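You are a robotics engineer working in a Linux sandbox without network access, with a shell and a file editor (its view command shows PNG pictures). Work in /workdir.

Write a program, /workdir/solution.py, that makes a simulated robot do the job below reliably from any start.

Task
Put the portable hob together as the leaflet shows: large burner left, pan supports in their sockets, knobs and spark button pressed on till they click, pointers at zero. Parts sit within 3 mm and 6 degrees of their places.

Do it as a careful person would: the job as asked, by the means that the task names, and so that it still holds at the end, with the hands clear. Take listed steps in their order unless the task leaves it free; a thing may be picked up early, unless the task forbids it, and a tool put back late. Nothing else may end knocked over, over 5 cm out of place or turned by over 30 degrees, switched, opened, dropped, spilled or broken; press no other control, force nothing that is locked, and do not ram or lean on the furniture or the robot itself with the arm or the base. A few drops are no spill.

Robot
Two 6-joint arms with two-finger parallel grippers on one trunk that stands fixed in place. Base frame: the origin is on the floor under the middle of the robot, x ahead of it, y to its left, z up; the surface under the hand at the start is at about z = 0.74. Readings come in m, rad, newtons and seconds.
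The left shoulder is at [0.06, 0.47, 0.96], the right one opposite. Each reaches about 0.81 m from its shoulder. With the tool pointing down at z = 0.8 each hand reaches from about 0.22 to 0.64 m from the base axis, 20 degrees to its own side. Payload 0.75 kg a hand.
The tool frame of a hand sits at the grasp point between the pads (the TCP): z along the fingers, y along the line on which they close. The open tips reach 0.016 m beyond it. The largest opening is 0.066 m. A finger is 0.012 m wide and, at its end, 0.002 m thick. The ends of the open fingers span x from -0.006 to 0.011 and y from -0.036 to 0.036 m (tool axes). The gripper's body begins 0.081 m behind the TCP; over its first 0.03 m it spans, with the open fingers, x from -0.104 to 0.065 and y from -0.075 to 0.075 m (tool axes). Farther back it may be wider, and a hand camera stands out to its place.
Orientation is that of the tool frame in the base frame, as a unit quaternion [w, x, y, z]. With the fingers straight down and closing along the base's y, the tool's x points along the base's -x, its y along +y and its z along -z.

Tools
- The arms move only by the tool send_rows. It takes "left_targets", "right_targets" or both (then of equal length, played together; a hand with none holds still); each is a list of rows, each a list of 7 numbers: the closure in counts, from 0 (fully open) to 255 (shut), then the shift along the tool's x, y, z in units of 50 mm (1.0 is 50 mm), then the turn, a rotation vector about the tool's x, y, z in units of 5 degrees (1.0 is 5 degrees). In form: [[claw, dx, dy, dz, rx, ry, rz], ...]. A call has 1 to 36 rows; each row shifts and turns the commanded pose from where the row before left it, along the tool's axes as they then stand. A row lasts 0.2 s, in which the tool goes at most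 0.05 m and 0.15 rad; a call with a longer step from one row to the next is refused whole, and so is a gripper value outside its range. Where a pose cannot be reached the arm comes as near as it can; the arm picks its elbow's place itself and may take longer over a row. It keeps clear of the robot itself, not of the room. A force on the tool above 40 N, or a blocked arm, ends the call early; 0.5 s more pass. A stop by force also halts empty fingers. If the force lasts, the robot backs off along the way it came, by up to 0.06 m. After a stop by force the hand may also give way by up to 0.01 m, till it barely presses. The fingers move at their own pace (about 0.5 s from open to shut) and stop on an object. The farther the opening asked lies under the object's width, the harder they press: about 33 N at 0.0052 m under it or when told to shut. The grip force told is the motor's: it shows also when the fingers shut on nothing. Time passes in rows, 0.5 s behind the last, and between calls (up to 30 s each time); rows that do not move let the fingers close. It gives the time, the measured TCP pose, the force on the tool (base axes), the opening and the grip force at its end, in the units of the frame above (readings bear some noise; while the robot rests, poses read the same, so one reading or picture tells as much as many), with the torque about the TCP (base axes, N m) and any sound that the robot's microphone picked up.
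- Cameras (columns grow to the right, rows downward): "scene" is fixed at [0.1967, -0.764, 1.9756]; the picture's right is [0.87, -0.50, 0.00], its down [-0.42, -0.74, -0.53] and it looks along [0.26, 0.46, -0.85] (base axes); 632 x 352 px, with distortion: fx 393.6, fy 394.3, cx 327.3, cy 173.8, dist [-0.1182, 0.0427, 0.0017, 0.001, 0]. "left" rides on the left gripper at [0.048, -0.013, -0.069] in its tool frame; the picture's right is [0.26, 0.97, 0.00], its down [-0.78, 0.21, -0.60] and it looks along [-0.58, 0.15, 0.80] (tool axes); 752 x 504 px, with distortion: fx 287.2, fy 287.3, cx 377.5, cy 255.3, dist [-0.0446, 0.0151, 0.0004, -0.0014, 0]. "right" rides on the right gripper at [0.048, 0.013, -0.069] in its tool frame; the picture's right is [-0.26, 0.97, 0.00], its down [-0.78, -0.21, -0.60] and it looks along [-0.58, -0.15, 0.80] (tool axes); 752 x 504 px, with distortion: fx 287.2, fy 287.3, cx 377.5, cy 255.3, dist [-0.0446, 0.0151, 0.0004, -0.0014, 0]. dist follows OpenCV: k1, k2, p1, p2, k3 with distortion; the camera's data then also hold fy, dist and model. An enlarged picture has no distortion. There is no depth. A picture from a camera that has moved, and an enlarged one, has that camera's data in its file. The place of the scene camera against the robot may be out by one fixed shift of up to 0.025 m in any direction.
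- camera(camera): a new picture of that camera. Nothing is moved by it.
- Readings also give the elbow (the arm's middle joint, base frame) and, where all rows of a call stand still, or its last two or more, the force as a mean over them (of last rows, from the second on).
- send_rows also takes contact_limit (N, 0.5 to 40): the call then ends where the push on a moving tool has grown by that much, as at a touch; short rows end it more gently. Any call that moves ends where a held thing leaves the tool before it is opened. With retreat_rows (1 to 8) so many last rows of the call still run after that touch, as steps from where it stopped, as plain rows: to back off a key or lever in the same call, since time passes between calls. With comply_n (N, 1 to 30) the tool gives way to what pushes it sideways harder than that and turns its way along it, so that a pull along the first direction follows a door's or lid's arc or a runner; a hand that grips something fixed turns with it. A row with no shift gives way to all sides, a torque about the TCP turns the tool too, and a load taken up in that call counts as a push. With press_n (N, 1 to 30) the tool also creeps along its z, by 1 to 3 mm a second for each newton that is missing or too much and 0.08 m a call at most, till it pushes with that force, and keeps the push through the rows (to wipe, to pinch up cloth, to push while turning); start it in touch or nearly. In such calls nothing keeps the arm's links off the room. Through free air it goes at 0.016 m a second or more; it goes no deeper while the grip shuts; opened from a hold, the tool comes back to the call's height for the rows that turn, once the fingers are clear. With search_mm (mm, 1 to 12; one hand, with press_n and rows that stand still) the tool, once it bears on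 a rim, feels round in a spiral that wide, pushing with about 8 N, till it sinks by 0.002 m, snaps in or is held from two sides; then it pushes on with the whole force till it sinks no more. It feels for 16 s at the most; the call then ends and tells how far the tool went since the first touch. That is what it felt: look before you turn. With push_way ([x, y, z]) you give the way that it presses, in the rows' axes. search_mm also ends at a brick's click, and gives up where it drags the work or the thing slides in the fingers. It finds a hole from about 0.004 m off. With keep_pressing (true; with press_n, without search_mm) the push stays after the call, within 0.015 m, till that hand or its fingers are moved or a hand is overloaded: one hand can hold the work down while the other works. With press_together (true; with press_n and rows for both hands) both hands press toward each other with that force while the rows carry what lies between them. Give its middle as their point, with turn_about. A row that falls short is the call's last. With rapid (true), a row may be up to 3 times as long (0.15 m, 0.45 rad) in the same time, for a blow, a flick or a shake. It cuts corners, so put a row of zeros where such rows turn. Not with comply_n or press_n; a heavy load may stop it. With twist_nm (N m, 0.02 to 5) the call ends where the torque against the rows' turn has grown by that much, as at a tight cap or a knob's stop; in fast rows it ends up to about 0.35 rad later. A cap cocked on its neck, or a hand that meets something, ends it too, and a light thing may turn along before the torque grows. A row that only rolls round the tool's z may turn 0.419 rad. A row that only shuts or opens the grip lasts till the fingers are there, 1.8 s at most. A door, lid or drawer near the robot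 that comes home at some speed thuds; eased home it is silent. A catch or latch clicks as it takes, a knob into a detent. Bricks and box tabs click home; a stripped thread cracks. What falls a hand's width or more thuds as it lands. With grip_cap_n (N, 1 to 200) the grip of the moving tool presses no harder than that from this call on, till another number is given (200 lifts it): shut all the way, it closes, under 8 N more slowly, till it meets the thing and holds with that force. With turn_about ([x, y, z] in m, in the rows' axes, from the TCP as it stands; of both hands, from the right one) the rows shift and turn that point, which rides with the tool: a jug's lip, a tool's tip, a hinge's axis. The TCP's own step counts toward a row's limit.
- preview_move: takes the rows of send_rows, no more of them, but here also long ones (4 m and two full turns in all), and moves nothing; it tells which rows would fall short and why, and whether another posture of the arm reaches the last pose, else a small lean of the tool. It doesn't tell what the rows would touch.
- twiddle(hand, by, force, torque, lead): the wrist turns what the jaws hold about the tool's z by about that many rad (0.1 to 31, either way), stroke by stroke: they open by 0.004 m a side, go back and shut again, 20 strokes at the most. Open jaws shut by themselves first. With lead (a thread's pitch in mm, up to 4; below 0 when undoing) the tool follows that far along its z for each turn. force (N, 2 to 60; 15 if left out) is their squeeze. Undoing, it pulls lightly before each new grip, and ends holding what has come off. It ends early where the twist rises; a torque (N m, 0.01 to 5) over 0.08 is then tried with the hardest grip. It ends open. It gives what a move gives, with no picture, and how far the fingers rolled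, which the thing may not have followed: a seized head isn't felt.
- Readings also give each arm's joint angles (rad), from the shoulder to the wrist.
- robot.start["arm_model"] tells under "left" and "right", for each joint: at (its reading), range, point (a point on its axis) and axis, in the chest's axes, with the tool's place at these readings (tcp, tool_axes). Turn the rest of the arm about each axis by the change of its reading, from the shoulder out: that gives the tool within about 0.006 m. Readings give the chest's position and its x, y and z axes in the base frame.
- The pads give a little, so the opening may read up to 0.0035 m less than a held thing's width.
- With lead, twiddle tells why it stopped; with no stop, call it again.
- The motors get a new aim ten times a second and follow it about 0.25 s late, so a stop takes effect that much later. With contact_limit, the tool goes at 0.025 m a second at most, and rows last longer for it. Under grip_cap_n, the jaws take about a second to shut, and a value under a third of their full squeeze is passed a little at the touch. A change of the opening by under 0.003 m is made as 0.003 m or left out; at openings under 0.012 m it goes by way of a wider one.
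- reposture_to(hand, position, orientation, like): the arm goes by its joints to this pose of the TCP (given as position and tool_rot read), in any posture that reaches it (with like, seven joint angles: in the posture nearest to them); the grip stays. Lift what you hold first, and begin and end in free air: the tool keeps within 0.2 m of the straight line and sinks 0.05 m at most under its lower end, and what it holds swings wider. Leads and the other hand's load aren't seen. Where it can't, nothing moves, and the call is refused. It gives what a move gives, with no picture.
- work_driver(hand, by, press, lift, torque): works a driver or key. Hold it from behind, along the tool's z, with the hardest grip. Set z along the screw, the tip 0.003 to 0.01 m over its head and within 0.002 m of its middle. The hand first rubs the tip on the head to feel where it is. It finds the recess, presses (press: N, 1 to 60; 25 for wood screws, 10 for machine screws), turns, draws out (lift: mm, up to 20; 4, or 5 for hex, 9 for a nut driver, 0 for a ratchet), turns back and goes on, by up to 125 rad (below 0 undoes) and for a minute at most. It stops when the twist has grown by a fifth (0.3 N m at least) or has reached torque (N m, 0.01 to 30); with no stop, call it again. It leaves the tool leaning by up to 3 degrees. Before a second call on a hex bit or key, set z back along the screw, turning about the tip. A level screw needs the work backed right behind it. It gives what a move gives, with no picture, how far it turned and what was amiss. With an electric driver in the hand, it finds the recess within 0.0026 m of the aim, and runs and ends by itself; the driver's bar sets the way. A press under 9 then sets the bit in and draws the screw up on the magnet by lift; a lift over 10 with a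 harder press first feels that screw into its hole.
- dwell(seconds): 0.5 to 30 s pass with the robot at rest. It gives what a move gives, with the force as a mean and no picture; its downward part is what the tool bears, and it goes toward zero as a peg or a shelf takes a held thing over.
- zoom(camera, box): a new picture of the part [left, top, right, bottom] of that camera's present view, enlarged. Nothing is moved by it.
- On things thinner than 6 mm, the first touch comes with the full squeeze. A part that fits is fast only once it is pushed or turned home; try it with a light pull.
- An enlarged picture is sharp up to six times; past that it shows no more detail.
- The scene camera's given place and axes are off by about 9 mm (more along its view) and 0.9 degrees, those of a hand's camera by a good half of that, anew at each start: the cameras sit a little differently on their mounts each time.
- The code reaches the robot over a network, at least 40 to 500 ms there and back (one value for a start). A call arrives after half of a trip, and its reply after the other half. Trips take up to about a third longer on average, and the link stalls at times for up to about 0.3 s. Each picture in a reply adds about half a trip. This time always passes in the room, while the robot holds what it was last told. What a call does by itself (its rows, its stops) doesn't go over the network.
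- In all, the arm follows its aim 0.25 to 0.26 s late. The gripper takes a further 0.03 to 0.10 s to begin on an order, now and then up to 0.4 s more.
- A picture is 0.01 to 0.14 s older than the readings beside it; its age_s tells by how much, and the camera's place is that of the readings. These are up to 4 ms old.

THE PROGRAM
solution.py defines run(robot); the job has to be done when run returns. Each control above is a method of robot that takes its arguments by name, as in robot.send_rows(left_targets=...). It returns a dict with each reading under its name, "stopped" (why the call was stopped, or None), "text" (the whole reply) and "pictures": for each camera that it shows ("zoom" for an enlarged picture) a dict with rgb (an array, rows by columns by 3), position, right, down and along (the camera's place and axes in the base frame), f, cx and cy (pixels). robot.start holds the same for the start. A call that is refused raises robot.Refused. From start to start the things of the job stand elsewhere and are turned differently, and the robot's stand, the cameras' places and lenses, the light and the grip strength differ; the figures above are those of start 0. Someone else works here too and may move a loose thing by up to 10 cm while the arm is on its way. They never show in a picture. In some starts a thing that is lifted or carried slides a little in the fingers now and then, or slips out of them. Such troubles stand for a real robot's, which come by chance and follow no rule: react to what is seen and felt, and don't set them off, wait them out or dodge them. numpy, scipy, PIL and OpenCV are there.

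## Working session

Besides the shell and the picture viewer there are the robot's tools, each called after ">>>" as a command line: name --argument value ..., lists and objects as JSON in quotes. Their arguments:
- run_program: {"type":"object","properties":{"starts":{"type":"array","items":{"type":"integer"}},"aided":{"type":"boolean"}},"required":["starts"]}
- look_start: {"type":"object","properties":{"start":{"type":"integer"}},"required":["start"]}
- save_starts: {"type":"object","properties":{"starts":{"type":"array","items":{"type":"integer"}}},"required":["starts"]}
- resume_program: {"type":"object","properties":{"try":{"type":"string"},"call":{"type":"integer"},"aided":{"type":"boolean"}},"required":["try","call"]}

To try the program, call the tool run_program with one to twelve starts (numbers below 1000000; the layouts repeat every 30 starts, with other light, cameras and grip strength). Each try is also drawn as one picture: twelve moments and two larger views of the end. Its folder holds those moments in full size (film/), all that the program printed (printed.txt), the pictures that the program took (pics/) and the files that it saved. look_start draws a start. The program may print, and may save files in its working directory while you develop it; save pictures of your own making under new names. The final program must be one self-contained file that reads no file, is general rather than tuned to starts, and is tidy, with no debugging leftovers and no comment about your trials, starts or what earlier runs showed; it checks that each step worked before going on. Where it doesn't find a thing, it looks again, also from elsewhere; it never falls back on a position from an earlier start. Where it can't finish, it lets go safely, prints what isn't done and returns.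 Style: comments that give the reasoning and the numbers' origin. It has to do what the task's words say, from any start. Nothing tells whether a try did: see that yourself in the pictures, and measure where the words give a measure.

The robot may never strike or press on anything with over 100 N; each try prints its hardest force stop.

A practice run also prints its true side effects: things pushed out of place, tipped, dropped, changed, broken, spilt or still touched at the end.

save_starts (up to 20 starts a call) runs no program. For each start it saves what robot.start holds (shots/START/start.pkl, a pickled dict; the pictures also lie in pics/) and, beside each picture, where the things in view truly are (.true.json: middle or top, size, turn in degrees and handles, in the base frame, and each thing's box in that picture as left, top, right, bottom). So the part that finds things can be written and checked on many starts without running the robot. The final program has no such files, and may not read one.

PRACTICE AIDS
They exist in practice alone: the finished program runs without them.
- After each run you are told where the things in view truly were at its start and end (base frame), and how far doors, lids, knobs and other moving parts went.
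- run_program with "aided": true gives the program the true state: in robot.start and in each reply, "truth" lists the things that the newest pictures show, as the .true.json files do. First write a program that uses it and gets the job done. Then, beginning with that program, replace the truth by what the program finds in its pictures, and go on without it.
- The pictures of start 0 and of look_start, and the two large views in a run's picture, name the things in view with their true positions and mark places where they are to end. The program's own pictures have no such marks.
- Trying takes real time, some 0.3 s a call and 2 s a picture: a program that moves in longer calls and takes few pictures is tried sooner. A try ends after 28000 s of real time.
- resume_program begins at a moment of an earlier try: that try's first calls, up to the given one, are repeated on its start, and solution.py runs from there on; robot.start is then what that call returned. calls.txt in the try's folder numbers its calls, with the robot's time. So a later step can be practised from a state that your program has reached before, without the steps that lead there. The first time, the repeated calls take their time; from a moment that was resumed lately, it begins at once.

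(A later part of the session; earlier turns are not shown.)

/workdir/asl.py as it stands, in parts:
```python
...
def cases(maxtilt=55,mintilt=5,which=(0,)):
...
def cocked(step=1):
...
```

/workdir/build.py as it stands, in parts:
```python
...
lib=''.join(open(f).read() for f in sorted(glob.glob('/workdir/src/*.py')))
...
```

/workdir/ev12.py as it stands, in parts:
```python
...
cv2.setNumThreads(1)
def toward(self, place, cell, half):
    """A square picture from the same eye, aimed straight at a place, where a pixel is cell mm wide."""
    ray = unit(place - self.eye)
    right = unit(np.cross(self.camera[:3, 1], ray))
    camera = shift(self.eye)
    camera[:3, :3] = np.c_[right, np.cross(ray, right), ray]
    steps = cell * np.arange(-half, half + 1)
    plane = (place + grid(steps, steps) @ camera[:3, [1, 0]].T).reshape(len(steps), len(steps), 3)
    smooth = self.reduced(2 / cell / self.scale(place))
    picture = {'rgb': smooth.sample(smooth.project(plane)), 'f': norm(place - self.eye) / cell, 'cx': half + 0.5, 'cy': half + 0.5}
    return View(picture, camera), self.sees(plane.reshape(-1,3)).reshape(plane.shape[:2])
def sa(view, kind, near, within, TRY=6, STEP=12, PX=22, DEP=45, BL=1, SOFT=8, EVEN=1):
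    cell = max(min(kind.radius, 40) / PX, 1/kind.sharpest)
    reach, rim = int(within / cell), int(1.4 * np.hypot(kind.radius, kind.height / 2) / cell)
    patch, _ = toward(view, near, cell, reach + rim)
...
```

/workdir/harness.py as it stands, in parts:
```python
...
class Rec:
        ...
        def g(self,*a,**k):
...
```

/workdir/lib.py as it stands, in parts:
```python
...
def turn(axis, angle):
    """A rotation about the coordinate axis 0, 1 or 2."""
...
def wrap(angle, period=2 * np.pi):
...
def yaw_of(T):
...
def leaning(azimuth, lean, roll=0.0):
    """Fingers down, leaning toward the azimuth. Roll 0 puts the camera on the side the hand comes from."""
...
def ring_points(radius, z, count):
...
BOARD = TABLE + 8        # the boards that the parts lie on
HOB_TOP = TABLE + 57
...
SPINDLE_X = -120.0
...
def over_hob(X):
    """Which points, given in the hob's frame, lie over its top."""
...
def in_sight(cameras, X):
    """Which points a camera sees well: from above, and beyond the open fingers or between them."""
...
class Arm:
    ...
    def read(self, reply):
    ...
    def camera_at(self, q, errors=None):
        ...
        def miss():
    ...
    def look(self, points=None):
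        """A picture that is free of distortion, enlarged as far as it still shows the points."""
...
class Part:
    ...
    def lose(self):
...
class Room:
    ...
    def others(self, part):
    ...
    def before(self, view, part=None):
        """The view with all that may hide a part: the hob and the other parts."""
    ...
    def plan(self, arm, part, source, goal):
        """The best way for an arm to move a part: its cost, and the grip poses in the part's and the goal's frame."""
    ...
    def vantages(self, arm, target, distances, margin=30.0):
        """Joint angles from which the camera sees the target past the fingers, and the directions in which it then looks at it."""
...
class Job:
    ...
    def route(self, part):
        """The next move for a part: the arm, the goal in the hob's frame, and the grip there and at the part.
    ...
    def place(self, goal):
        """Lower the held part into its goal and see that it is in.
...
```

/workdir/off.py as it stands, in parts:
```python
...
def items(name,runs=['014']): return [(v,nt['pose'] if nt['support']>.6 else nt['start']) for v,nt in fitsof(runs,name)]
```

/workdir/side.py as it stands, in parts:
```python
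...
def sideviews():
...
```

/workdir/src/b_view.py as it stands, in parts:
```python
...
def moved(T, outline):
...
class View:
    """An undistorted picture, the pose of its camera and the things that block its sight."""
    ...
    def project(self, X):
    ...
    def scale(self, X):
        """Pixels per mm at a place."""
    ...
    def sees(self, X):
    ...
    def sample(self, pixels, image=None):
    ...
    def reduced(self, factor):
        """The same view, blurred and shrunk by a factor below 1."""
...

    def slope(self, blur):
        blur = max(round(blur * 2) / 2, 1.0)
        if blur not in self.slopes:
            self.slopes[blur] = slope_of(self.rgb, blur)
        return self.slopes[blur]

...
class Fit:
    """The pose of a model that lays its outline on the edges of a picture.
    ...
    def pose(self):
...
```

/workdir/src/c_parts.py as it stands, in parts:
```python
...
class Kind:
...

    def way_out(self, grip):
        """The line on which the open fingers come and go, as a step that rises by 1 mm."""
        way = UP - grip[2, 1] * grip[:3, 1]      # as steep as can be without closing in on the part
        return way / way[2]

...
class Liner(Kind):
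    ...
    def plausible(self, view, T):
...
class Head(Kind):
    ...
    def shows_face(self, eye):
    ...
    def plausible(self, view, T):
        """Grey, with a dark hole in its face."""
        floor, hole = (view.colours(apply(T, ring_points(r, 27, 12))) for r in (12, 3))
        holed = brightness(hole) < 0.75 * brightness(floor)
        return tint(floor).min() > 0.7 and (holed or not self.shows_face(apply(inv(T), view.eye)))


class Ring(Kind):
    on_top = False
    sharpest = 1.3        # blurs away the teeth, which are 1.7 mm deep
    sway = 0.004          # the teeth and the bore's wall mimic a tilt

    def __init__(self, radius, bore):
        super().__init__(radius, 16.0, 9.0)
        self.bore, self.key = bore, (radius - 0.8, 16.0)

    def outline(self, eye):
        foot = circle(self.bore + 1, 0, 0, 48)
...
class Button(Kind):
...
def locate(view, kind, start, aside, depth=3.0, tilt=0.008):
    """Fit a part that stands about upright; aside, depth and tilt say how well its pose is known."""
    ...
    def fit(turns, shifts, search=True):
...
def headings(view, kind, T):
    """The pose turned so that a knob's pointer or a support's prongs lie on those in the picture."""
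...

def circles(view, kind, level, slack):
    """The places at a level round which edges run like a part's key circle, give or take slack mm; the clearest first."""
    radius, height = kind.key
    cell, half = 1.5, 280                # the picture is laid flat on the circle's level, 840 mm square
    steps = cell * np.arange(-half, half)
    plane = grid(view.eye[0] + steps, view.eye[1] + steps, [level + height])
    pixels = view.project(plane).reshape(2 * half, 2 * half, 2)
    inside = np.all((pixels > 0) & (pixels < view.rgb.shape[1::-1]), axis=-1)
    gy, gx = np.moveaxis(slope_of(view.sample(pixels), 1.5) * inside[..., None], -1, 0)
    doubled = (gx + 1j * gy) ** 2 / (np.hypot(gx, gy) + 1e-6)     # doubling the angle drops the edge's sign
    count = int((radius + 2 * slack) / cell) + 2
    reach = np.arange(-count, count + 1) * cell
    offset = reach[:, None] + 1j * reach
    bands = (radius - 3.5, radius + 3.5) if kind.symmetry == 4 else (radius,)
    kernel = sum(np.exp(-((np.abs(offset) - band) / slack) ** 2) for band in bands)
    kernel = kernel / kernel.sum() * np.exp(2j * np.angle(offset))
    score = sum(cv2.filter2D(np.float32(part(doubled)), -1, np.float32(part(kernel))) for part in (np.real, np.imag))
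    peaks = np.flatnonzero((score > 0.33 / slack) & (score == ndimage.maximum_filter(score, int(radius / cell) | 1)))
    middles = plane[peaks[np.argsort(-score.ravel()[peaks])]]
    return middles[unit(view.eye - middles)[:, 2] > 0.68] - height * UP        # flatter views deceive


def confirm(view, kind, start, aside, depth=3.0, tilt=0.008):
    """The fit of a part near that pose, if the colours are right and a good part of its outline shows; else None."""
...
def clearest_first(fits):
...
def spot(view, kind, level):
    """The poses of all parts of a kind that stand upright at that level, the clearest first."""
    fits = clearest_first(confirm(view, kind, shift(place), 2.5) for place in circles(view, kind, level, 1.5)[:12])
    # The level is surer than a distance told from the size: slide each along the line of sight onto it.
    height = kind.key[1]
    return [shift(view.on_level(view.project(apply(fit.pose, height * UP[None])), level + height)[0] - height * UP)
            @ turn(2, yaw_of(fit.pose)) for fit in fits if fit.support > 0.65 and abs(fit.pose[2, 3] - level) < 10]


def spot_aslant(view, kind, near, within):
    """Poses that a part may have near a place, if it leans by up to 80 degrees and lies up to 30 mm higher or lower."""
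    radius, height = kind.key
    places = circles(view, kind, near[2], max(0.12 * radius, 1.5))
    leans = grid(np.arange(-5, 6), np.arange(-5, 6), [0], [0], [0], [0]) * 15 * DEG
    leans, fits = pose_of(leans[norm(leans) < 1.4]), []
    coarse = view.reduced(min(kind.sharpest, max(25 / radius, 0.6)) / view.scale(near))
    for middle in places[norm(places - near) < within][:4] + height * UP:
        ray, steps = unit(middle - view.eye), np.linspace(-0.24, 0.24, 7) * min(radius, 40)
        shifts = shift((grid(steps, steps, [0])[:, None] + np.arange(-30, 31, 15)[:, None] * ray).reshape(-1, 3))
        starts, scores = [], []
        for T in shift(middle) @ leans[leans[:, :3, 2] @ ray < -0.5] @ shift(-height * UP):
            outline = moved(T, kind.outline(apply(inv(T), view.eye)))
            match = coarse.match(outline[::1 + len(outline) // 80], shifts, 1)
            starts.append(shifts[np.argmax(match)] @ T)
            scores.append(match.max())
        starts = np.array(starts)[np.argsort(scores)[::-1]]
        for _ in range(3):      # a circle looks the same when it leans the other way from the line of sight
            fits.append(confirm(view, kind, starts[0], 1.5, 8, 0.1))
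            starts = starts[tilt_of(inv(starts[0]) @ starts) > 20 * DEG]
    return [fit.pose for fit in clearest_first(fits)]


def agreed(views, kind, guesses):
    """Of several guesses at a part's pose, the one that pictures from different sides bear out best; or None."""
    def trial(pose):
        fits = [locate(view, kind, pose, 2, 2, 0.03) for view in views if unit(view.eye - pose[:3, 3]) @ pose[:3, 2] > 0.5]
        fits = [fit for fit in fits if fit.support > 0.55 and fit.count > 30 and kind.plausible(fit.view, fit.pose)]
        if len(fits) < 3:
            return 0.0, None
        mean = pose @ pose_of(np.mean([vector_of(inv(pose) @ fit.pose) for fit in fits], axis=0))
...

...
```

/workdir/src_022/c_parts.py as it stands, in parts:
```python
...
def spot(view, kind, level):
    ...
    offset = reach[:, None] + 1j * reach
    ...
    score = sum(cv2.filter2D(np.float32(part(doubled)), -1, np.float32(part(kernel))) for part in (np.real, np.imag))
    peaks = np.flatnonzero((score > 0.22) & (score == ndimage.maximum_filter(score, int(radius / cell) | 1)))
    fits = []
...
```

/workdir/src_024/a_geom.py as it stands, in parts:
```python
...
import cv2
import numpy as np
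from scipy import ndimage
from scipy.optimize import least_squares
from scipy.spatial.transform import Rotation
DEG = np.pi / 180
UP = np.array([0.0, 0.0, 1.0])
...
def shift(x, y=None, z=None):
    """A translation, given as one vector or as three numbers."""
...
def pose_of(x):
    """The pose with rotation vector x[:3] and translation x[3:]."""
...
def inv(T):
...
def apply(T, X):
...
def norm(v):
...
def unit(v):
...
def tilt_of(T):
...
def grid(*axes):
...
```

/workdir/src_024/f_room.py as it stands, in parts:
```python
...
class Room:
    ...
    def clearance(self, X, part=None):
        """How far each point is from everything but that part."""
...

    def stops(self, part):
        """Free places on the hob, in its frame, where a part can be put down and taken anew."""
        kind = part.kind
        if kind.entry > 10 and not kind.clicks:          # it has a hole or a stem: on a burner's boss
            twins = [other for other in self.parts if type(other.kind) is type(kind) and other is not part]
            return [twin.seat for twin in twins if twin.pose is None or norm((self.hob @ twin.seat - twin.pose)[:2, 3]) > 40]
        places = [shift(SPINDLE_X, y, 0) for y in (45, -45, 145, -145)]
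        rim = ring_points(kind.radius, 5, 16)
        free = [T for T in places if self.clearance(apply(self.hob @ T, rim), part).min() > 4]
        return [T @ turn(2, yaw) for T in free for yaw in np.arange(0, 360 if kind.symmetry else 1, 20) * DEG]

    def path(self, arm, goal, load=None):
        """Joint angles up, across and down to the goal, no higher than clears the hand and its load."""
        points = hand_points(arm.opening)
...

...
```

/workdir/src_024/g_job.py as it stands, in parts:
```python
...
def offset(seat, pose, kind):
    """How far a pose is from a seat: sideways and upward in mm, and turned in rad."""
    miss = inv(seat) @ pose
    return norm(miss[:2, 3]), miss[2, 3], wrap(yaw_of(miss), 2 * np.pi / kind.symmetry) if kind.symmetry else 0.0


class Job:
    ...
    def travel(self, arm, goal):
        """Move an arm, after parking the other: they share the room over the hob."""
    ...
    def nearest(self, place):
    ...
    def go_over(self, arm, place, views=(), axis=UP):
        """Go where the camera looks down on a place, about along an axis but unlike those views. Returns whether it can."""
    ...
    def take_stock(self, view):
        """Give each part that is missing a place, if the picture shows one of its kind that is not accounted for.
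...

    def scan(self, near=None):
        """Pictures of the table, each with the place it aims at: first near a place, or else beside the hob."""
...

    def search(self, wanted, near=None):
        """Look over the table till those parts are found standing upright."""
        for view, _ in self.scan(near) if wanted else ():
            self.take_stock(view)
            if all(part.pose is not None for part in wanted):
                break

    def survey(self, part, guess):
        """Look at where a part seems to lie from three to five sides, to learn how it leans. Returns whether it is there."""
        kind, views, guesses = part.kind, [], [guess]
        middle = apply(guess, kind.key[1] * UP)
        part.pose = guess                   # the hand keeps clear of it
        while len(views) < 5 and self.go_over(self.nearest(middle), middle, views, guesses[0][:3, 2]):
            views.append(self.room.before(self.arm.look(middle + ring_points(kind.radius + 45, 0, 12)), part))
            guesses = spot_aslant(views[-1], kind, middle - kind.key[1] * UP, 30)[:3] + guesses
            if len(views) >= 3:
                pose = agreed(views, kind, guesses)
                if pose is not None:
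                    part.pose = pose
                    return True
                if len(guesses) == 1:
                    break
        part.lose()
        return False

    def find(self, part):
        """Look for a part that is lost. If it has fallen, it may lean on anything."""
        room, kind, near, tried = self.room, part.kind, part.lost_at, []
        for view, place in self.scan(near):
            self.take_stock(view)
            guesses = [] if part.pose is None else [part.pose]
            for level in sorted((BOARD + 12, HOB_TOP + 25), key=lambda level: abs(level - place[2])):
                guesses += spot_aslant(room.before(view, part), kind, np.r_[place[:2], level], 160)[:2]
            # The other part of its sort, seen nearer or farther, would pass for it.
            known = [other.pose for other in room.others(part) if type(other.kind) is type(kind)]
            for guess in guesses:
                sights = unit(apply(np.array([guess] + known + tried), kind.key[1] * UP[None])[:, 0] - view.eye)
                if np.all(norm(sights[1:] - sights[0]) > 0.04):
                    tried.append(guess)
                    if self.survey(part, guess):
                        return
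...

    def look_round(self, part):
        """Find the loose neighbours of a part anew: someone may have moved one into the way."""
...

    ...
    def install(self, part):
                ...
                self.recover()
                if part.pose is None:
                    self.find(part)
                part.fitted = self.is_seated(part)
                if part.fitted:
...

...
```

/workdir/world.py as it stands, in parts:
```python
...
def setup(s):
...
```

```bash
cd /workdir && cat mock.py | cut -c1-220; cat dr.py | cut -c1-200 | head -60
```

```text
"""python mock.py START : runs solution.py against a fake robot with stubbed vision"""
import sys,os,pickle,json,numpy as np,types
sys.path.insert(0,'/workdir')
from world import setup
s=int(sys.argv[1]); d=f'/tmp/mock/m_start{s}'; os.makedirs(d,exist_ok=True)
tarms,world=setup(s); start=pickle.load(open(f'/workdir/shots/{s}/start.pkl','rb'))
os.chdir(d); S=types.ModuleType('S'); exec(compile(open('/workdir/solution.py').read(),'solution.py','exec'),S.__dict__)
from lib import *
import inspect,textwrap
exec(textwrap.dedent(inspect.getsource(Arm.inverse)).replace('a + b - 6','a + b - .5').replace('def inverse','def inverse2')); Arm.inverse=inverse2
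rng=np.random.default_rng(s); opts=sys.argv[2:]
class Fake:
    class Refused(Exception): pass
    def __init__(r):
        r.start=start; r.A={a.side:a for a in tarms}; r.t=0; r.hold={}; r.worst=99; r.pics=0; r.calls=0
        for a in tarms: a.cmd=a.forward(a.q); a.w=66; a.lag=np.array([0,19,12,0,2,0])/1e3
    def reply(r,stopped=None,text=''):
        o=dict(stopped=stopped,text=text,time_s=r.t,pictures={},heard=text[7:] or None)
        for k,a in r.A.items(): o.update({k+'_joint angles':np.insert(a.signs*a.q,2,0),k+'_width':a.w/1e3,k+'_ft_force':[0,0,0],k+'_grasp_force':0})
        return o
    def go(r,a,j):
        c,short=a.inverse(a.cmd); c=c+j; old=a.q; lv=a.levers(a.q); pl=a.PLAY+a.PLAY_PER_LEVER*abs(lv); a.q=np.clip(a.q,c+a.SAG*lv-pl,c+a.SAG*lv+pl)
        if np.abs(a.q-old).max()>0.4: print('MOCK joint jump',a.q,old)
        h=r.hold.get(a.side)
        if h:
            p,T=h; p.pose=a.grip@T
            for other in world.parts:
                seat=world.hob@other.seat
                if type(other.kind) is type(p.kind) and norm(seat[:2,3]-p.pose[:2,3])<25 and p.pose[2,3]<seat[2,3]-.3:
                    a.q=a.aim(a.grip[:3,3]+seat[:3,3]-p.pose[:3,3]); p.pose=a.grip@T
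        near=min(world.parts,key=lambda p:norm(p.pose[:2,3]-a.grip[:2,3])-(44 if p.kind.radius>50 else 0))
        c=world.clearance(apply(a.grip,hand_points(a.w)),h[0] if h else near).min()
        if c<0: print('MOCK touch %.1f'%c,a.side,a.grip[:3,3].round())
    def send_rows(r,**k):
        side='left' if 'left_targets' in k else 'right'; a=r.A[side]; rows=np.array(k[side+'_targets']); r.calls+=1
        assert 1<=len(rows)<=36 and norm(rows[:,1:4]).max()<=1 and norm(rows[:,4:]).max()*5*DEG<=.15 and np.isfinite(rows).all()
        j=rng.normal(size=6)*[1,1,2,2,2,2]/1e3; r.t+=.75+.2*len(rows); text=''
        for row in rows:
            want=66*(1-row[0]/255); h=r.hold.get(side)
            if h and want>h[0].kind.width+1:
                p=h[0]; p.pose=upright(p.pose); del r.hold[side]; h=None
            if not h and want<1 and a.w>want+1:
                for p in world.parts:
                    g=apply(inv(p.pose),a.grip[:3,3]); r0=51 if p.kind.radius==57.5 else 44 if p.kind.radius==71 else 0
                    if abs(norm(g[:2])-r0)<4 and abs(g[2]-p.kind.grip_height)<5: h=r.hold[side]=(p,inv(a.grip)@p.pose)
            a.w=h[0].kind.width-.5 if h else want
            a.cmd=a.cmd@pose_of(np.r_[row[4:]*5*DEG,row[1:4]*50]); r.go(a,j)
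            if h and h[0].kind.clicks and a.cmd[2,3]<a.forward(a.q)[2,3]-8: text='heard: snap'
            if h and 'drop' in opts and h[0].pose[2,3]>830 and rng.random()<.01:
                p=h[0]; T=upright(p.pose); on=np.all(np.abs(apply(inv(world.hob),T[:3,3])-HOB_MIDDLE)[:2]<HOB_HALF[:2]); T[2,3]=HOB_TOP if on else BOARD; p.pose=T; del r.hold[side]; a.w=0
                print('MOCK drop',p.name,T[:3,3]); return r.reply('the thing left the tool')
        return r.reply(text=text)
    def reposture_to(r,hand,position,orientation,like):
        a=r.A[hand]; a.cmd=a.forward(a.signs*np.delete(like,2)); r.go(a,0); r.t+=1; return r.reply()
    def zoom(r,camera,box):
        a=r.A[camera]; f,c,size=a.lens; assert 0<=box[0]<box[2]<=size[0] and 0<=box[1]<box[3]<=size[1],box
        r.cam=a.camera_at(a.q); k=size[0]/(box[2]-box[0]); r.t+=.4; r.pics+=1
        return dict(pictures=dict(zoom=dict(rgb=np.zeros((size[1],size[0],3),np.uint8),f=f*k,cx=(c[0]-box[0])*k,cy=(c[1]-box[1])*k)))
def same(a,b): return type(a).__name__==type(b).__name__ and a.radius==b.radius
CAM={}
del S.Fit.pose
def finit(f,view,model,start,sigma,about=None,search=True):
    span=[2*max(sigma[3:])] if sigma is not None else [0]
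    f.view,f.model,f.pose,f.support,f.count,f.information,f.spread=view,model,start,0,0,np.eye(6)*[1e6,1e6,1e6,9,9,9],np.ones(6)*.1
    E=CAM.setdefault(view.camera.tobytes(),view.camera@inv(r.cam))
    if hasattr(model,'__self__'):
        k=model.__self__; c=[E@p.pose for p in world.parts if same(p.kind,k) and norm((E@p.pose)[:3,3]-start[:3,3])<max(span)+5]
        if not c: return
        n=k.symmetry; y=yaw_of(inv(c[0])@start); f.pose=c[0]@turn(2,y-wrap(y,2*np.pi/n) if n else y)
    elif model.__name__=='hob_outline': f.pose=E@world.hob
    o=f.outline(); f.count=len(o); f.support=1. if f.count>=12 else 0
S.Fit.__init__=finit
S.find_hob=lambda v:(lambda f:f if f.count>120 else None)(S.Fit(v,S.hob_outline,world.hob,None))
S.spot=lambda v,k,level:[S.Fit(v,k.outline,p.pose,None).pose for p in world.parts if same(p.kind,k) and abs(p.pose[2,3]-level)<10 and v.sees(apply(p.pose,ring_points(k.radius,k.height,16))).mean()>.8]
for K in (S.Liner,S.Head,S.Ring,S.Cap,S.Support,S.Knob,S.Button): K.plausible=lambda *a:True
S.spot_aslant=lambda *a:[]
S.headings=lambda v,k,T:T
r=Fake(); S.run(r)
ok=[p.name for p in world.parts if not any(same(q.kind,p.kind) and norm((world.hob@p.seat)[:3,3]-q.pose[:3,3])<3 and abs(offset(world.hob@p.seat,q.pose,p.kind)[2])<.1 for q in world.parts)]
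print('start',s,'time %.0f calls %d pics %d'%(r.t,r.calls,r.pics),'not seated:',ok)
"""dataset of drops"""
from ds import *
PARTS={p.name:p for p in kit()}
def drops(runs=('022',)):
    for run in runs:
        for d in sorted(glob.glob('/workdir/runs/'+run+'*')):
            L=Log(d)
            for nt in L.notes:
                if nt['kind']=='drop' and nt['truth']: yield L,nt
def crop(v,P,k0=2.2,size=300,pts=None):
    u=v.project(P); k=k0/v.scale(P); h=size/2
    im=cv2.warpAffine(v.rgb,np.array([[k,0,h-k*u[0]],[0,k,h-k*u[1]]]),(size,size),flags=cv2.INTER_CUBIC)
    return draw(im,[] if pts is None else (v.project(pts)-u)*k+h,gamma=.75)
if __name__=='__main__':
    ims=[]
    for L,nt in drops():
        t=nt['truth']
        if t['tilt']>5:
            im=crop(getview(L,nt['views'][1]),np.array(t['centre'])*1e3); cv2.putText(im,'%s/%d %s t%d'%(L.d[-1],nt['views'][1],t['name'][-10:],t['tilt']),(4,16),0,.5,(255,255,0),1,cv2.LINE_AA); ims.a
    tile(ims,6)
```

```bash
cd /workdir && python - <<'EOF'
import re
p='src/b_view.py'; s=open(p).read()
s=s.replace('''    def slope(self, blur):
''','''    def toward(self, place, cell, half):
        """A square picture from the same eye, aimed straight at a place, where a pixel is cell mm wide."""
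        ray = unit(place - self.eye)
        right = unit(np.cross(self.camera[:3, 1], ray))
        camera = shift(self.eye)
        camera[:3, :3] = np.c_[right, np.cross(ray, right), ray]
        steps = cell * np.arange(-half, half + 1)
        plane = (place + grid(steps, steps) @ camera[:3, [1, 0]].T).reshape(len(steps), len(steps), 3)
        smooth = self.reduced(2 / cell / self.scale(place))
        rgb = smooth.sample(smooth.project(plane))
        return View({'rgb': rgb, 'f': norm(place - self.eye) / cell, 'cx': half + 0.5, 'cy': half + 0.5}, camera)

    def slope(self, blur):
''')
open(p,'w').write(s)
p='src/c_parts.py'; s=open(p).read()
a=s.index('def spot_aslant'); b=s.index('def agreed')
s=s[:a]+'''def likenesses(view, kind, near, within):
    """Rough poses, the likeliest first, of a part whose middle is about within so many mm of a place.

    Its outline at every lean and distance is slid over a small picture of that place, in which the
    edges are sorted by their direction (12 of them) beforehand.
    """
    cell = max(min(kind.radius, 40) / 22, 1 / kind.sharpest)
    reach, rim = int(within / cell), int(1.4 * np.hypot(kind.radius, kind.height / 2) / cell)
    patch = view.toward(near, cell, reach + rim)
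    slope = patch.slope(1) @ [1, 1j]
    slope = 2 * slope / (1 + np.abs(slope)) * np.exp(-1j * np.pi / 12 * np.arange(12))[:, None, None]   # faint edges count, too
    votes = sliding_window_view(np.float32(np.abs(slope.real) - np.abs(slope.imag)), (2 * reach + 1,) * 2, axis=(1, 2))
    steps = rim + np.arange(2 * reach + 1)
    ray, rays = patch.camera[:3, 2], unit(patch.rays(grid(steps, steps)[:, ::-1]))
    distances = norm(near - view.eye) + np.arange(-45, 46, 15)
    in_view = [view.sees(view.eye + distance * rays) for distance in distances]
    leans = grid(np.arange(-8, 9), np.arange(-8, 9), [0], [0], [0], [0]) * 12 * DEG
    leans, poses, scores = pose_of(leans[norm(leans) < 1.6]), [], []
    for T in shift(near) @ leans[leans[:, :3, 2] @ -ray > kind.flattest] @ shift(-kind.height / 2 * UP):
        outline = moved(T, kind.outline(apply(inv(T), view.eye)))
        outline = outline[np.unique(patch.project(outline[:, :3]) // 3 @ [1, 1j], return_index=True)[1]]      # evenly spaced
        for distance, seen in zip(distances, in_view):
            there = shift(view.eye + distance * ray - near)
            pixels, normals = patch.normals(moved(there, outline))
            columns, rows = np.clip(np.round(pixels).astype(int) - reach, 0, 2 * rim).T
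            ways = np.round(np.angle(normals @ [1, 1j]) * 12 / np.pi).astype(int) % 12
            score = sum(votes[k] for k in zip(ways, rows, columns)).ravel() * seen / len(outline)
            swing = pose_of(np.r_[np.cross(ray, rays[np.argmax(score)]), view.eye]) @ shift(-view.eye)
            poses.append(swing @ there @ T)
            scores.append(score.max())
    return np.array(poses)[np.argsort(scores)[::-1]]


def spot_aslant(view, kind, near, within):
    """Poses that a part near a place may have, however it leans; the clearest first."""
    starts, fits = likenesses(view, kind, near, within), []
    while len(starts) and len(fits) < 6:        # several, for a circle looks the same when it leans the other way
        fits.append(confirm(view, kind, starts[0], *CF))
        aside = norm(np.cross(starts[:, :3, 3] - starts[0, :3, 3], unit(near - view.eye)))
        starts = starts[(tilt_of(inv(starts[0]) @ starts) > 20 * DEG) | (aside > 15)]
    return [fit.pose for fit in clearest_first(fits)]
CF=(1.5,8,.1)

'''+s[b:]
s=s.replace('''def circles(view, kind, level, slack):
    """The places at a level round which edges run like a part's key circle, give or take slack mm; the clearest first."""''','''def circles(view, kind, level):
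    """The places at a level round which edges run like a part's key circle; the clearest first."""''')
s=s.replace("count = int((radius + 2 * slack) / cell) + 2","count = int(radius / cell) + 4")
s=s.replace("- band) / slack) ** 2)","- band) / cell) ** 2)").replace("(score > 0.33 / slack)","(score > 0.22)").replace("circles(view, kind, level, 1.5)","circles(view, kind, level)")
s=s.replace('''        fits = [locate(view, kind, pose, 2, 2, 0.03) for view in views if unit(view.eye - pose[:3, 3]) @ pose[:3, 2] > 0.5]
''','''        apt = [view for view in views if unit(view.eye - pose[:3, 3]) @ pose[:3, 2] > kind.flattest]
        fits = [locate(view, kind, pose, 2, 2, 0.03) for view in apt]
''')
open(p,'w').write(s)
p='src/a_geom.py'; s=open(p).read()
s=s.replace("import numpy as np\n","import numpy as np\nfrom numpy.lib.stride_tricks import sliding_window_view\n")
open(p,'w').write(s)
EOF
python build.py
cat > ev13.py <<'EOF'
from side import *
import sys,lib
from multiprocessing import Pool
cv2.setNumThreads(1)
def data():
    D=list(sideviews())+[(*x[:5],None) for x in cocked(4)]+[(*x[:5],None) for x in cases(which=(1,2))]
    return [d for d in D if d[0].scale(d[3])>1.5]
def los(view,kind,start,sig):
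    c=apply(start,kind.height/2*UP); ray=unit(c-view.eye); right=unit(np.cross(view.camera[:3,1],ray)); F=shift(c); F[:3,:3]=np.c_[right,np.cross(ray,right),ray]
    if not kind.plausible(view,start): return None
    v=view.reduced(kind.sharpest/view.scale(c))
    f=Fit(v,kind.outline,headings(view,kind,start),sig,F)
    return confirm(view,kind,f.pose,.5,.5,.02)
V={'a':lambda v,k,s:confirm(v,k,s,1.5,8,.1),'b':lambda v,k,s:confirm(v,k,s,4,6,.1),'c':lambda v,k,s:los(v,k,s,[.1,.1,.1,1.5,1.5,6]),'d':lambda v,k,s:confirm(v,k,s,3,4,.07)}
def one(i):
    v,room,part,c,t,P=D[i]; k=part.kind; t0=time.time(); rng=np.random.default_rng(i)
    near=c+np.r_[rng.uniform(-35,35,2),rng.uniform(-20,20)]; view=room.before(v,part)
    starts=likenesses(view,k,near,55); t1=time.time()-t0; S=[]
    while len(starts) and len(S)<6:
        S.append(starts[0]); aside = norm(np.cross(starts[:, :3, 3] - starts[0, :3, 3], unit(near - view.eye)))
        starts = starts[(tilt_of(inv(starts[0]) @ starts) > 20 * DEG) | (aside > 15)]
    R={}
    for n,F in V.items():
        out=[]
        for f in clearest_first([F(view,k,s) for s in S])[:3]:
            m=apply(f.pose,k.height/2*UP); d=norm(np.cross(m-v.eye,unit(c-v.eye))); da=abs(tilt_of(f.pose)/DEG-t) if P is None else tilt_of(inv(P)@f.pose)/DEG
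            out.append(('OK' if d<11 and da<14 else 'pl' if d<20 else '--',f.support,norm(m-c),da))
        R[n]=out
    return v.tag,part.name,t,t1,R
if __name__=='__main__':
    D=data(); R=Pool(2).map(one,range(len(D))); pickle.dump(R,open('/tmp/ev13.pkl','wb'))
    for n in V:
        ok=[next((o for o in r[4][n] if o[0]=='OK'),None) for r in R]; g=np.array([o[1:] for o in ok if o])
        print(n,'first',sum(bool(r[4][n]) and r[4][n][0][0]=='OK' for r in R),'any',len(g),'of',len(R),'sup',g[:,0].mean().round(3),'dist',np.percentile(g[:,1],[50,90]).round(1),'ang',np.percentile(g[:,2],[50,90]).round(1),'false',sum(o[0]=='--' for r in R for o in r[4][n]))
    print('t',np.mean([r[3] for r in R]))
    for r in R:
        if not all(r[4][n] and r[4][n][0][0]=='OK' for n in V): print(r[0],r[1],r[2],' | '.join(' '.join('%s%.2f'%o[:2] for o in r[4][n]) for n in V))
EOF
time timeout 560 python ev13.py 2>&1 | tail -30 | cut -c1-200
```

```text
a first 47 any 47 of 53 sup 0.881 dist [6.7 9.9] ang [0.3 3. ] false 0
b first 50 any 50 of 53 sup 0.885 dist [6.3 9.6] ang [0.3 3.8] false 1
c first 47 any 49 of 53 sup 0.878 dist [ 6.8 10.4] ang [0.3 4.9] false 1
d first 49 any 50 of 53 sup 0.879 dist [6.7 9.6] ang [0.3 5.1] false 0
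t 3.862176868150819
51/153 small burner head 61  | OK0.88 | OK0.85 | OK0.88
51/239 small burner head 61  | OK0.84 | OK0.86 | 
start4/188 large burner head 49  | --0.74 | --0.74 | 
1/289 large flame ring 22 OK0.63 OK0.58 |  | OK0.68 OK0.58 | OK0.68 OK0.62
3/442 large burner cap 15 OK0.94 OK0.93 OK0.93 | OK0.94 OK0.93 OK0.93 | pl0.97 OK0.94 OK0.92 | OK0.94 OK0.93 OK0.91
4/242 large burner cap 25 OK0.93 OK0.92 pl0.89 | OK0.93 OK0.93 pl0.89 | pl0.99 OK0.93 OK0.93 | OK0.93 OK0.93 pl0.92
5/176 large burner head 42  | OK0.65 OK0.60 | OK0.97 OK0.96 OK0.61 | OK0.96 OK0.60
5/268 left pan support 21 OK0.70 |  |  | OK0.71
6/221 small flame ring 28 pl0.63 pl0.63 pl0.61 | OK0.69 pl0.58 OK0.58 | pl0.61 pl0.59 pl0.59 | pl0.62 pl0.59 OK0.55
6/223 small flame ring 28 pl0.64 pl0.63 pl0.60 | OK0.79 pl0.64 pl0.62 | pl0.64 pl0.63 pl0.62 | pl0.74 pl0.61 pl0.58
real	6m27.623s
user	11m16.353s
sys	0m9.757s
```

```bash
cd /workdir && python - <<'EOF'
p='src/c_parts.py'; s=open(p).read()
s=s.replace("starts[0], *CF))","starts[0], 3, 4, 0.07))").replace("CF=(1.5,8,.1)\n","\n")
open(p,'w').write(s)
p='src/g_job.py'; s=open(p).read()
a=s.index('    def scan(self'); b=s.index('    def look_round')
s=s[:a]+'''    def search(self, wanted, near=None):
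        """Look over the table till those parts are found standing upright: first near a place, or else beside the hob."""
        room, eyes = self.room, []
        cells = grid(np.arange(-220, 141, 30), np.arange(-540, 541, 30), [0.0])
        beside = ~over_hob(cells)
        cells = apply(room.hob, cells + np.outer(beside, (BOARD - HOB_TOP) * UP))
        apart = norm(cells[:, None] - cells)
        if near is None:
            hope = np.where(beside & (apart[~beside].min(axis=0) < 290) & (np.abs(cells[:, 1] - room.hob[1, 3]) > 200), 1, 0.05)
        else:
            hope = 0.01 + np.exp(-(norm((cells - near)[:, :2]) / 110) ** 2)
        for _ in range(24):
            if all(part.pose is not None for part in wanted):
                break
            at_work = np.array([self.nearest(cell) in self.out for cell in cells])
            best = np.argmax((apart < 100) @ hope * (1 + 2 * at_work))
            arm = self.nearest(cells[best])
            q, _ = room.vantages(arm, cells[best], [260, 320])
            hope[apart[best] < 50] *= 0.5
            if len(q):
                cameras = arm.camera_at(q)
                seen = in_sight(cameras, cells)
                stale = sum(norm(cameras[:, :3, 3] - eye) < 80 for eye in eyes)     # it would show the same again
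                choice = np.argmax(seen @ hope * (1 - 0.04 * norm(q - arm.q)) / (1 + stale))
                hope[seen[choice]] *= 0.15
                eyes.append(cameras[choice, :3, 3])
                arm.claw = 0.0
                self.travel(arm, q[choice])
                self.take_stock(arm.look())

    def survey(self, part, guess):
        """Look at where a part seems to lie from three to five sides, to learn how it leans. Returns whether it is there."""
        kind, views, guesses = part.kind, [], [guess]
        middle = apply(guess, kind.height / 2 * UP)
        part.pose = guess                   # the hand keeps clear of it
        while len(views) < 5 and self.go_over(self.nearest(middle), middle, views, guesses[0][:3, 2]):
            views.append(self.room.before(self.arm.look(middle + ring_points(kind.radius + 45, 0, 12)), part))
            guesses = spot_aslant(views[-1], kind, middle, 30)[:3] + guesses
            if len(views) >= 3:
                pose = agreed(views, kind, guesses)
                if pose is not None:
                    part.pose = pose
                    return True
                if len(guesses) == 1:
                    break
        part.lose()
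        return False

    def look_about(self, part, place, views):
        """Add a close view of a place to those views. Returns whether that has led to a part that was lost."""
        room, kind, arm = self.room, part.kind, self.nearest(place)
        if not self.go_over(arm, place, views):
            return False
        self.take_stock(arm.look())
        if part.pose is not None:
            return self.survey(part, part.pose)
        views.append(room.before(arm.look(place + ring_points(kind.radius + 90, 0, 12)), part))
        # The other part of its sort, seen nearer or farther, would pass for it.
        twins = [other.pose for other in room.others(part) if type(other.kind) is type(kind)]
        for guess in spot_aslant(views[-1], kind, place, 60):
            sights = unit(apply(np.array([guess] + twins), kind.height / 2 * UP[None])[:, 0] - views[-1].eye)
            if np.all(norm(sights[1:] - sights[0]) > 0.05):
                return self.survey(part, guess)
        return False

    def find(self, part):
        """Look for a part that is lost. Returns whether it is found.

        If it has fallen, it may lean on anything. So the places round where it was last get a close
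        look, the nearer ones more than once, before the whole table is searched.
        """
        near = part.lost_at
        if near is not None:
            steps = 80 * grid(np.arange(-2, 3), np.arange(-2, 3), [0])
            hope, views = np.exp(-norm(steps) / 50), [[] for _ in steps]
            for _ in range(30):
                best = np.argmax(hope)
                hope[best] *= 0.15
                if self.look_about(part, np.r_[near[:2], HOB_TOP] + steps[best], views[best]):
                    return True
        for _ in range(2):
            self.search([part], near)
            if part.pose is not None and self.survey(part, part.pose):
                return True
        return False

'''+s[b:]
s=s.replace('''                if part.pose is None:
                    self.find(part)
''','''                if part.pose is None and not self.find(part):
                    break
''')
open(p,'w').write(s)
EOF
python build.py xall.py; (time python mock.py 3 drop) 2>&1 | tail -8 | cut -c1-200; grep -v "  mv\|  fit\|  held\| held vs" /tmp/mock/m_start3/log.txt | grep -i "drop\|SURVEY\|GO_OVER\|: " | head -30 | cut -c1-160
```

```text
calls 497 cpu 133
start 3 time 944 calls 287 pics 207 not seated: ['right knob', 'spark button', 'left knob']

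real	2m18.810s
user	2m13.375s
sys	0m1.458s
n4 t8 GO_OVER right [500. -60. 797.] True
n20 t49 GO_OVER left [ 598. -105.  797.] True
MOCK drop right knob [475.62 -63.66 797.  ]
right knob: the thing left the tool
n296 t562 GO_OVER right [475. -64. 797.] True
n298 t564 GO_OVER right [476. -64. 811.] True
n300 t568 GO_OVER right [476. -64. 811.] True
n302 t573 GO_OVER right [476. -64. 811.] True
n303 t573 SURVEY right knob [299, 301, 303] guess [476. -64. 811.] tilt 0 az -88 -> False | true None
n304 t576 GO_OVER right [395. -64. 797.] True
n306 t579 GO_OVER right [476. -64. 811.] True
n308 t582 GO_OVER right [476. -64. 811.] True
n310 t586 GO_OVER right [476. -64. 811.] True
n311 t586 SURVEY right knob [307, 309, 311] guess [476. -64. 811.] tilt 0 az -85 -> False | true None
n312 t589 GO_OVER right [ 475. -144.  797.] True
n316 t598 GO_OVER left [475.  16. 797.] True
n320 t606 GO_OVER right [555. -64. 797.] True
n322 t609 GO_OVER right [476. -64. 811.] True
n324 t612 GO_OVER right [476. -64. 811.] True
n326 t616 GO_OVER right [476. -64. 811.] True
n327 t616 SURVEY right knob [323, 325, 327] guess [476. -64. 811.] tilt 0 az -91 -> False | true None
n328 t619 GO_OVER right [475. -64. 797.] True
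n330 t622 GO_OVER right [476. -64. 811.] True
n332 t624 GO_OVER right [476. -64. 811.] True
n334 t629 GO_OVER right [476. -64. 811.] True
n335 t629 SURVEY right knob [331, 333, 335] guess [476. -64. 811.] tilt 0 az -115 -> False | true None
n336 t633 GO_OVER right [ 395. -144.  797.] True
n340 t641 GO_OVER left [395.  16. 797.] True
n343 t649 GO_OVER right [476. -64. 811.] True
n345 t652 GO_OVER right [476. -64. 811.] True
```

```bash
cd /workdir && sed -i 's/^S.spot_aslant=.*/S.spot_aslant=lambda v,*a:[CAM.setdefault(v.camera.tobytes(),v.camera@inv(r.cam))][:0]/' mock.py && (python mock.py 3 drop > /tmp/m3.txt 2>&1 & python mock.py 6 drop > /tmp/m6.txt 2>&1; wait); tail -n 3 /tmp/m3.txt /tmp/m6.txt | cut -c1-200; grep -hv "  mv\|  fit\|  held\| held vs" /tmp/mock/m_start[36]/log.txt | grep -i "drop\|SURVEY\|: " | head -30 | cut -c1-160
```

```text
==> /tmp/m3.txt <==
calls 387 cpu 99
start 3 time 721 calls 240 pics 144 not seated: []

==> /tmp/m6.txt <==
calls 438 cpu 124
start 6 time 943 calls 246 pics 188 not seated: ['large burner cap', 'small burner cap', 'left pan support', 'right pan support', 'right knob', 'spark button', 'left knob']
MOCK drop right knob [475.62 -63.66 797.  ]
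right knob: the thing left the tool
n303 t573 SURVEY right knob [299, 301, 303] guess [476. -64. 811.] tilt 0 az -88 -> [476. -64. 811.] tilt 0 az 0 | true None
  call 322 send_rows None ['heard: snap']
  call 345 send_rows None ['heard: snap']
  call 367 send_rows None ['heard: snap']
MOCK drop right drip liner [ 581.39 -194.63  797.  ]
right drip liner: the thing left the tool
n83 t192 SURVEY right drip liner [79, 81, 83] guess [ 581. -195.  804.] tilt 0 az 109 -> [ 581. -195.  804.] tilt 0 az 0 | true None
MOCK drop large burner cap [586.31 -13.98 797.  ]
large burner cap: the thing left the tool
Giving up: the large burner cap could not be fitted
Not fitted: large burner cap, small burner cap, left pan support, right pan support, right knob, spark button, left knob
```

```bash
cd /workdir && grep -v "  mv\|  fit\|  held\| held vs" /tmp/mock/m_start6/log.txt | grep -A14 "drop large" | cut -c1-160; grep CAL /tmp/mock/m_start6/log.txt | tail -1 | rev | cut -c1-70 | rev
```

```text
MOCK drop large burner cap [586.31 -13.98 797.  ]
  call 216 send_rows the thing left the tool []
large burner cap: the thing left the tool
n218 t436  opening (66.0,) 66.0 0
n220 t441 GO_OVER right [586. -14. 797.] True
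n221 t441 stock []
n223 t444 GO_OVER right [506. -14. 797.] True
n224 t444 stock []
n226 t447 GO_OVER right [586. -94. 797.] True
n227 t447 stock []
n230 t457 GO_OVER left [586.  66. 797.] True
n231 t457 stock []
n234 t465 GO_OVER right [666. -14. 797.] True
n235 t465 stock []
n237 t468 GO_OVER right [586. -14. 797.] Truebash: rev: command not found
bash: rev: command not found
```

```bash
cd /workdir && python - <<'EOF'
p='src/c_parts.py'; s=open(p).read()
s=s.replace('''    def way_out(self, grip):
        """The line on which the open fingers come and go''','''    def rests(self):
        """The poses in which it can be put down on a flat top."""
        return turn(2, np.arange(0, 360 if self.symmetry else 1, 20) * DEG)

    def way_out(self, grip):
        """The line on which the open fingers come and go''')
s=s.replace('''(holed or not self.shows_face(apply(inv(T), view.eye)))
''','''(holed or not self.shows_face(apply(inv(T), view.eye)))

    def grips(self):
        """Also from the side, with the pads square on its rim, which is 24 to 33 mm up."""
        poses, costs = super().grips()
        lean, roll = grid(np.arange(50, 111, 6) * DEG, [0, np.pi]).T
        return np.vstack([poses, shift(0, 0, 28) @ leaning(0, lean, roll) @ shift(0, 0, 5)]), np.r_[costs, 2 + lean + 3 * (roll == 0)]

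    def rests(self):
        """On the edges of its stem and its rim, with its face toward the robot, from where it can be stood up."""
        tilt = np.arctan2(23, self.radius - 9.8)
        return turn(2, np.arange(135, 226, 30) * DEG) @ shift(-15, 0, 9.8 * np.sin(tilt)) @ turn(1, tilt)
''')
open(p,'w').write(s)
p='src/f_room.py'; s=open(p).read()
a=s.index('    def stops(self'); b=s.index('    def path(self')
s=s[:a]+'''    def stops(self, part):
        """Free places on the hob, in its frame, where a part can be put down and taken anew."""
        kind, rim = part.kind, ring_points(part.kind.radius, 5, 16)
        places = [shift(SPINDLE_X, y, 0) for y in (45, -45, 145, -145)]
        stops = [T @ rest for T in places if self.clearance(apply(self.hob @ T, rim), part).min() > 4
                 for rest in kind.rests() if tilt_of(rest) < tilt_of(part.pose) + 0.7]          # what stands is not laid down
        if isinstance(kind, (Liner, Head)):          # with a hole or a stem, it can stand on the other burner's boss
            twin, = (other for other in self.parts if type(other.kind) is type(kind) and other is not part)
            if twin.pose is None or norm((self.hob @ twin.seat - twin.pose)[:2, 3]) > 40:
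                stops.append(twin.seat)
        return stops

'''+s[b:]
open(p,'w').write(s)
p='src/g_job.py'; s=open(p).read()
s=s.replace('''    miss = inv(seat) @ pose
    return norm(miss[:2, 3]), miss[2, 3], wrap(yaw_of(miss), 2 * np.pi / kind.symmetry) if kind.symmetry else 0.0
''','''    miss = (pose - seat)[:3, 3]
    return norm(miss[:2]), miss[2], wrap(yaw_of(inv(seat) @ pose), 2 * np.pi / kind.symmetry) if kind.symmetry else 0.0
''')
open(p,'w').write(s)
EOF
python build.py xall.py; cat mc2.py | cut -c1-220; cat world.py | cut -c1-200
```

```text
"""planner Monte Carlo: parts as laid out, with pose noise"""
from world import *
import sys
from multiprocessing import Pool
cv2.setNumThreads(1)
def run(s):
    rng=np.random.default_rng(s); out=[]
    try: arms,room=setup(s)
    except IndexError: return out
    job=Job.__new__(Job); job.arms=arms; job.room=room
    for p in room.parts:
        home=p.pose.copy()
        for k in range(int(sys.argv[1])):
            p.pose=shift(*rng.normal(0,3,2),rng.normal(0,1.5))@home; T=p.pose
            for a in arms: a.errors=rng.normal(size=len(a.SPREAD))*a.SPREAD*0.6*np.r_[np.ones(13),np.zeros(6)]
            try:
                a,b,arm,goal=job.route(p); c=room.plan(arm,p,p.pose,room.hob@goal)[0]
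            except Setback: c=np.inf; goal=p.seat
            out.append((s,p.name,c,T[:3,3].round(),goal is not p.seat))
        p.pose=room.hob@p.seat
    return out
if __name__=='__main__':
    R=[r for q in Pool(2).map(run,range(*map(int,sys.argv[2:5]))) for r in q]
    for name in dict.fromkeys(r[1] for r in R):
        rs=[r for r in R if r[1]==name]; print(name,len(rs),'inf',sum(np.isinf(r[2]) for r in rs),'>12',sum(12<r[2]<np.inf for r in rs),'stop',sum(r[4] for r in rs))
        for r in rs:
            if r[2]>12: print('      ',r[0],r[3],round(r[2],1))
"""setup(start) -> (true arms, room with true poses) from the saved starts"""
from lib import *
import pickle,json,glob,types
np.set_printoptions(precision=2,suppress=True,linewidth=220)
def truth(s):
    things=[]
    for f in sorted(glob.glob(f'/workdir/shots/{s}/pics/*.true.json')):
        for t in json.load(open(f))['things']:
            if not any(u['name']==t['name'] and u['centre']==t['centre'] for u in things): things.append(t)
    return things
def setup(s):
    robot=types.SimpleNamespace(start=pickle.load(open(f'/workdir/shots/{s}/start.pkl','rb')))
    arms=[Arm(robot,'right'),Arm(robot,'left')]; room=Room(); T=truth(s)
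    h=[t for t in T if t['name']=='portable hob'][0]
    room.hob=shift(h['centre'][0]*1e3,h['centre'][1]*1e3,HOB_TOP)@turn(2,(h['yaw']+90)*DEG)@shift(26,0,0)
    for p in room.parts:
        name=p.name.replace('left ','').replace('right ','').replace('knob','hob knob')
        t=[t for t in T if t['name']==name][0]; T.remove(t)
        p.pose=shift(t['centre'][0]*1e3,t['centre'][1]*1e3,t['foot_top_z'][0]*1e3)@turn(2,(t['yaw']+90+45*('support' in name))*DEG)
    return arms,room
```

```bash
cd /workdir && cat > mc5.py <<'EOF'
"""planner Monte Carlo: lying heads"""
from world import *
import sys,time
from multiprocessing import Pool
cv2.setNumThreads(1)
def run(s):
    rng=np.random.default_rng(s); out=[]
    try: arms,room=setup(s)
    except IndexError: return out
    job=Job.__new__(Job); job.arms=arms; job.room=room
    for p in room.parts[:2]: p.pose=room.hob@p.seat
    for p in room.parts[2:4]:
        home=p.pose; k=0
        while k<3:
            X=np.r_[rng.uniform(-150,100),rng.uniform(-380,380),0]; on=over_hob(X); X[2]=0 if on else BOARD-HOB_TOP-(8 if abs(X[1])<230 else 0)
            T=room.hob@shift(X)@turn(2,rng.uniform(0,6.28))@p.kind.rests()[0]; p.pose=T
            body=apply(T,np.vstack([ring_points(p.kind.radius,28,12),ring_points(9,2,6)]))
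            room_=room.clearance(body+3*UP,p).min()
            if room_<0: continue
            k+=1; t=time.time()
            try:
                a,b,arm,goal=job.route(p); c=room.plan(arm,p,p.pose,room.hob@goal)[0]; lean=np.arccos(-a[2,2])/DEG
            except Setback: c=np.inf; goal=p.seat; lean=0
            out.append('%2d %-6s %s %s az%4.0f cost %.1f lean %.0f %s %.0fs'%(s,p.name[:5],'hob' if on else 'off',X.round(),np.arctan2(T[1,2],T[0,2])/DEG,c,lean,'' if goal is p.seat else 'lying stop' if tilt_of(goal)>.5 else 'twin',time.time()-t))
        p.pose=room.hob@p.seat
    return out
if __name__=='__main__':
    R=[r for q in Pool(2).map(run,range(*map(int,sys.argv[1:4]))) for r in q]; print('\n'.join(sorted(R,key=lambda r:r[10:13])))
EOF
time timeout 570 python mc5.py 0 8 2>&1 | tail -50 | cut -c1-120
```

```text
 0 small  hob [   9. -175.    0.] az 153 cost 3.2 lean 25  3s
 0 small  hob [  2. 174.   0.] az -26 cost 7.1 lean 86 lying stop 32s
 0 large  hob [-75. -59.   0.] az 148 cost 3.5 lean 31  2s
 0 large  hob [-119.  130.    0.] az  11 cost 4.2 lean 43  1s
 1 small  hob [  87. -143.    0.] az -75 cost 3.5 lean 31  3s
 1 small  hob [ -99. -181.    0.] az  43 cost 2.7 lean 25  3s
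 1 large  hob [-80. -11.   0.] az 126 cost 3.2 lean 28  3s
 1 large  hob [ 90. 171.   0.] az -32 cost 6.7 lean 92 lying stop 31s
 2 small  hob [ -85. -153.    0.] az  69 cost 2.9 lean 28  3s
 2 small  hob [-127.   76.    0.] az  38 cost 4.3 lean 46 lying stop 52s
 3 small  hob [-122.  -83.    0.] az -37 cost 2.8 lean 25  2s
 3 small  hob [  89. -164.    0.] az  10 cost 6.6 lean 92 lying stop 37s
 3 small  hob [  93. -153.    0.] az-110 cost 3.2 lean 22  2s
 3 large  hob [73. 65.  0.] az -53 cost inf lean 0  19s
 3 large  hob [-75. 184.   0.] az  37 cost 3.8 lean 43  2s
 4 small  hob [86.  9.  0.] az 128 cost 21.5 lean 56  54s
 4 small  hob [-130.   82.    0.] az -88 cost 2.8 lean 22  3s
 4 large  hob [-106.   83.    0.] az  31 cost 4.5 lean 43  1s
 4 large  hob [ 86. 126.   0.] az-175 cost inf lean 0  18s
 5 small  hob [100. 116.   0.] az-141 cost inf lean 0  17s
 6 large  hob [ 62. -51.   0.] az  -1 cost 6.8 lean 74 lying stop 29s
 6 large  hob [40. 30.  0.] az 171 cost 5.2 lean 31  1s
 7 small  hob [ -94. -152.    0.] az  91 cost 2.7 lean 22  3s
 7 small  hob [ -33. -150.    0.] az-123 cost 2.9 lean 25  4s
 7 large  hob [-86. -42.   0.] az -41 cost 3.1 lean 25  3s
 0 small  off [-146.  238.  -49.] az 106 cost 3.3 lean 43 lying stop 60s
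 0 large  off [ 84. 240. -49.] az 139 cost 3.0 lean 19 lying stop 34s
 1 small  off [-22. 342. -49.] az-175 cost 3.4 lean 37 lying stop 53s
 1 large  off [ -21. -292.  -49.] az  -3 cost 4.3 lean 43  3s
 2 small  off [  8. 355. -49.] az  22 cost 4.0 lean 46 lying stop 36s
 2 large  off [-22. 297. -49.] az  55 cost 3.8 lean 43  2s
 2 large  off [-70. 322. -49.] az -55 cost 4.1 lean 46  1s
 2 large  off [-40. 298. -49.] az  -3 cost 4.5 lean 43  1s
 3 large  off [ 21. 243. -49.] az -69 cost 7.3 lean 62  25s
 4 small  off [-14. 306. -49.] az -51 cost inf lean 0  21s
 4 large  off [-58. 356. -49.] az 111 cost 3.7 lean 34  2s
 5 small  off [ 51. 234. -49.] az -40 cost 7.0 lean 92 lying stop 24s
 5 small  off [-41. 360. -49.] az  98 cost 2.9 lean 25 lying stop 40s
 5 large  off [  19. -334.  -49.] az -25 cost 7.9 lean 68 lying stop 45s
 5 large  off [ 20. 281. -49.] az-143 cost 4.1 lean 40  1s
 5 large  off [ 74. 283. -49.] az 142 cost 3.0 lean 19 lying stop 35s
 6 small  off [-56. 370. -49.] az   1 cost 3.4 lean 46 lying stop 34s
 6 small  off [-119. -341.  -49.] az  79 cost inf lean 0  37s
 6 small  off [-148.  364.  -49.] az  71 cost 2.9 lean 25 lying stop 42s
 6 large  off [  46. -343.  -49.] az-152 cost 18.3 lean 28  63s
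 7 small  off [-149.  244.  -49.] az  64 cost 2.9 lean 31 lying stop 56s
 7 large  off [-12. 377. -49.] az  62 cost 3.3 lean 28  2s
 7 large  off [  6. 372. -49.] az-146 cost 3.4 lean 28  2s
real	8m18.843s
user	14m37.539s
sys	0m48.316s
```

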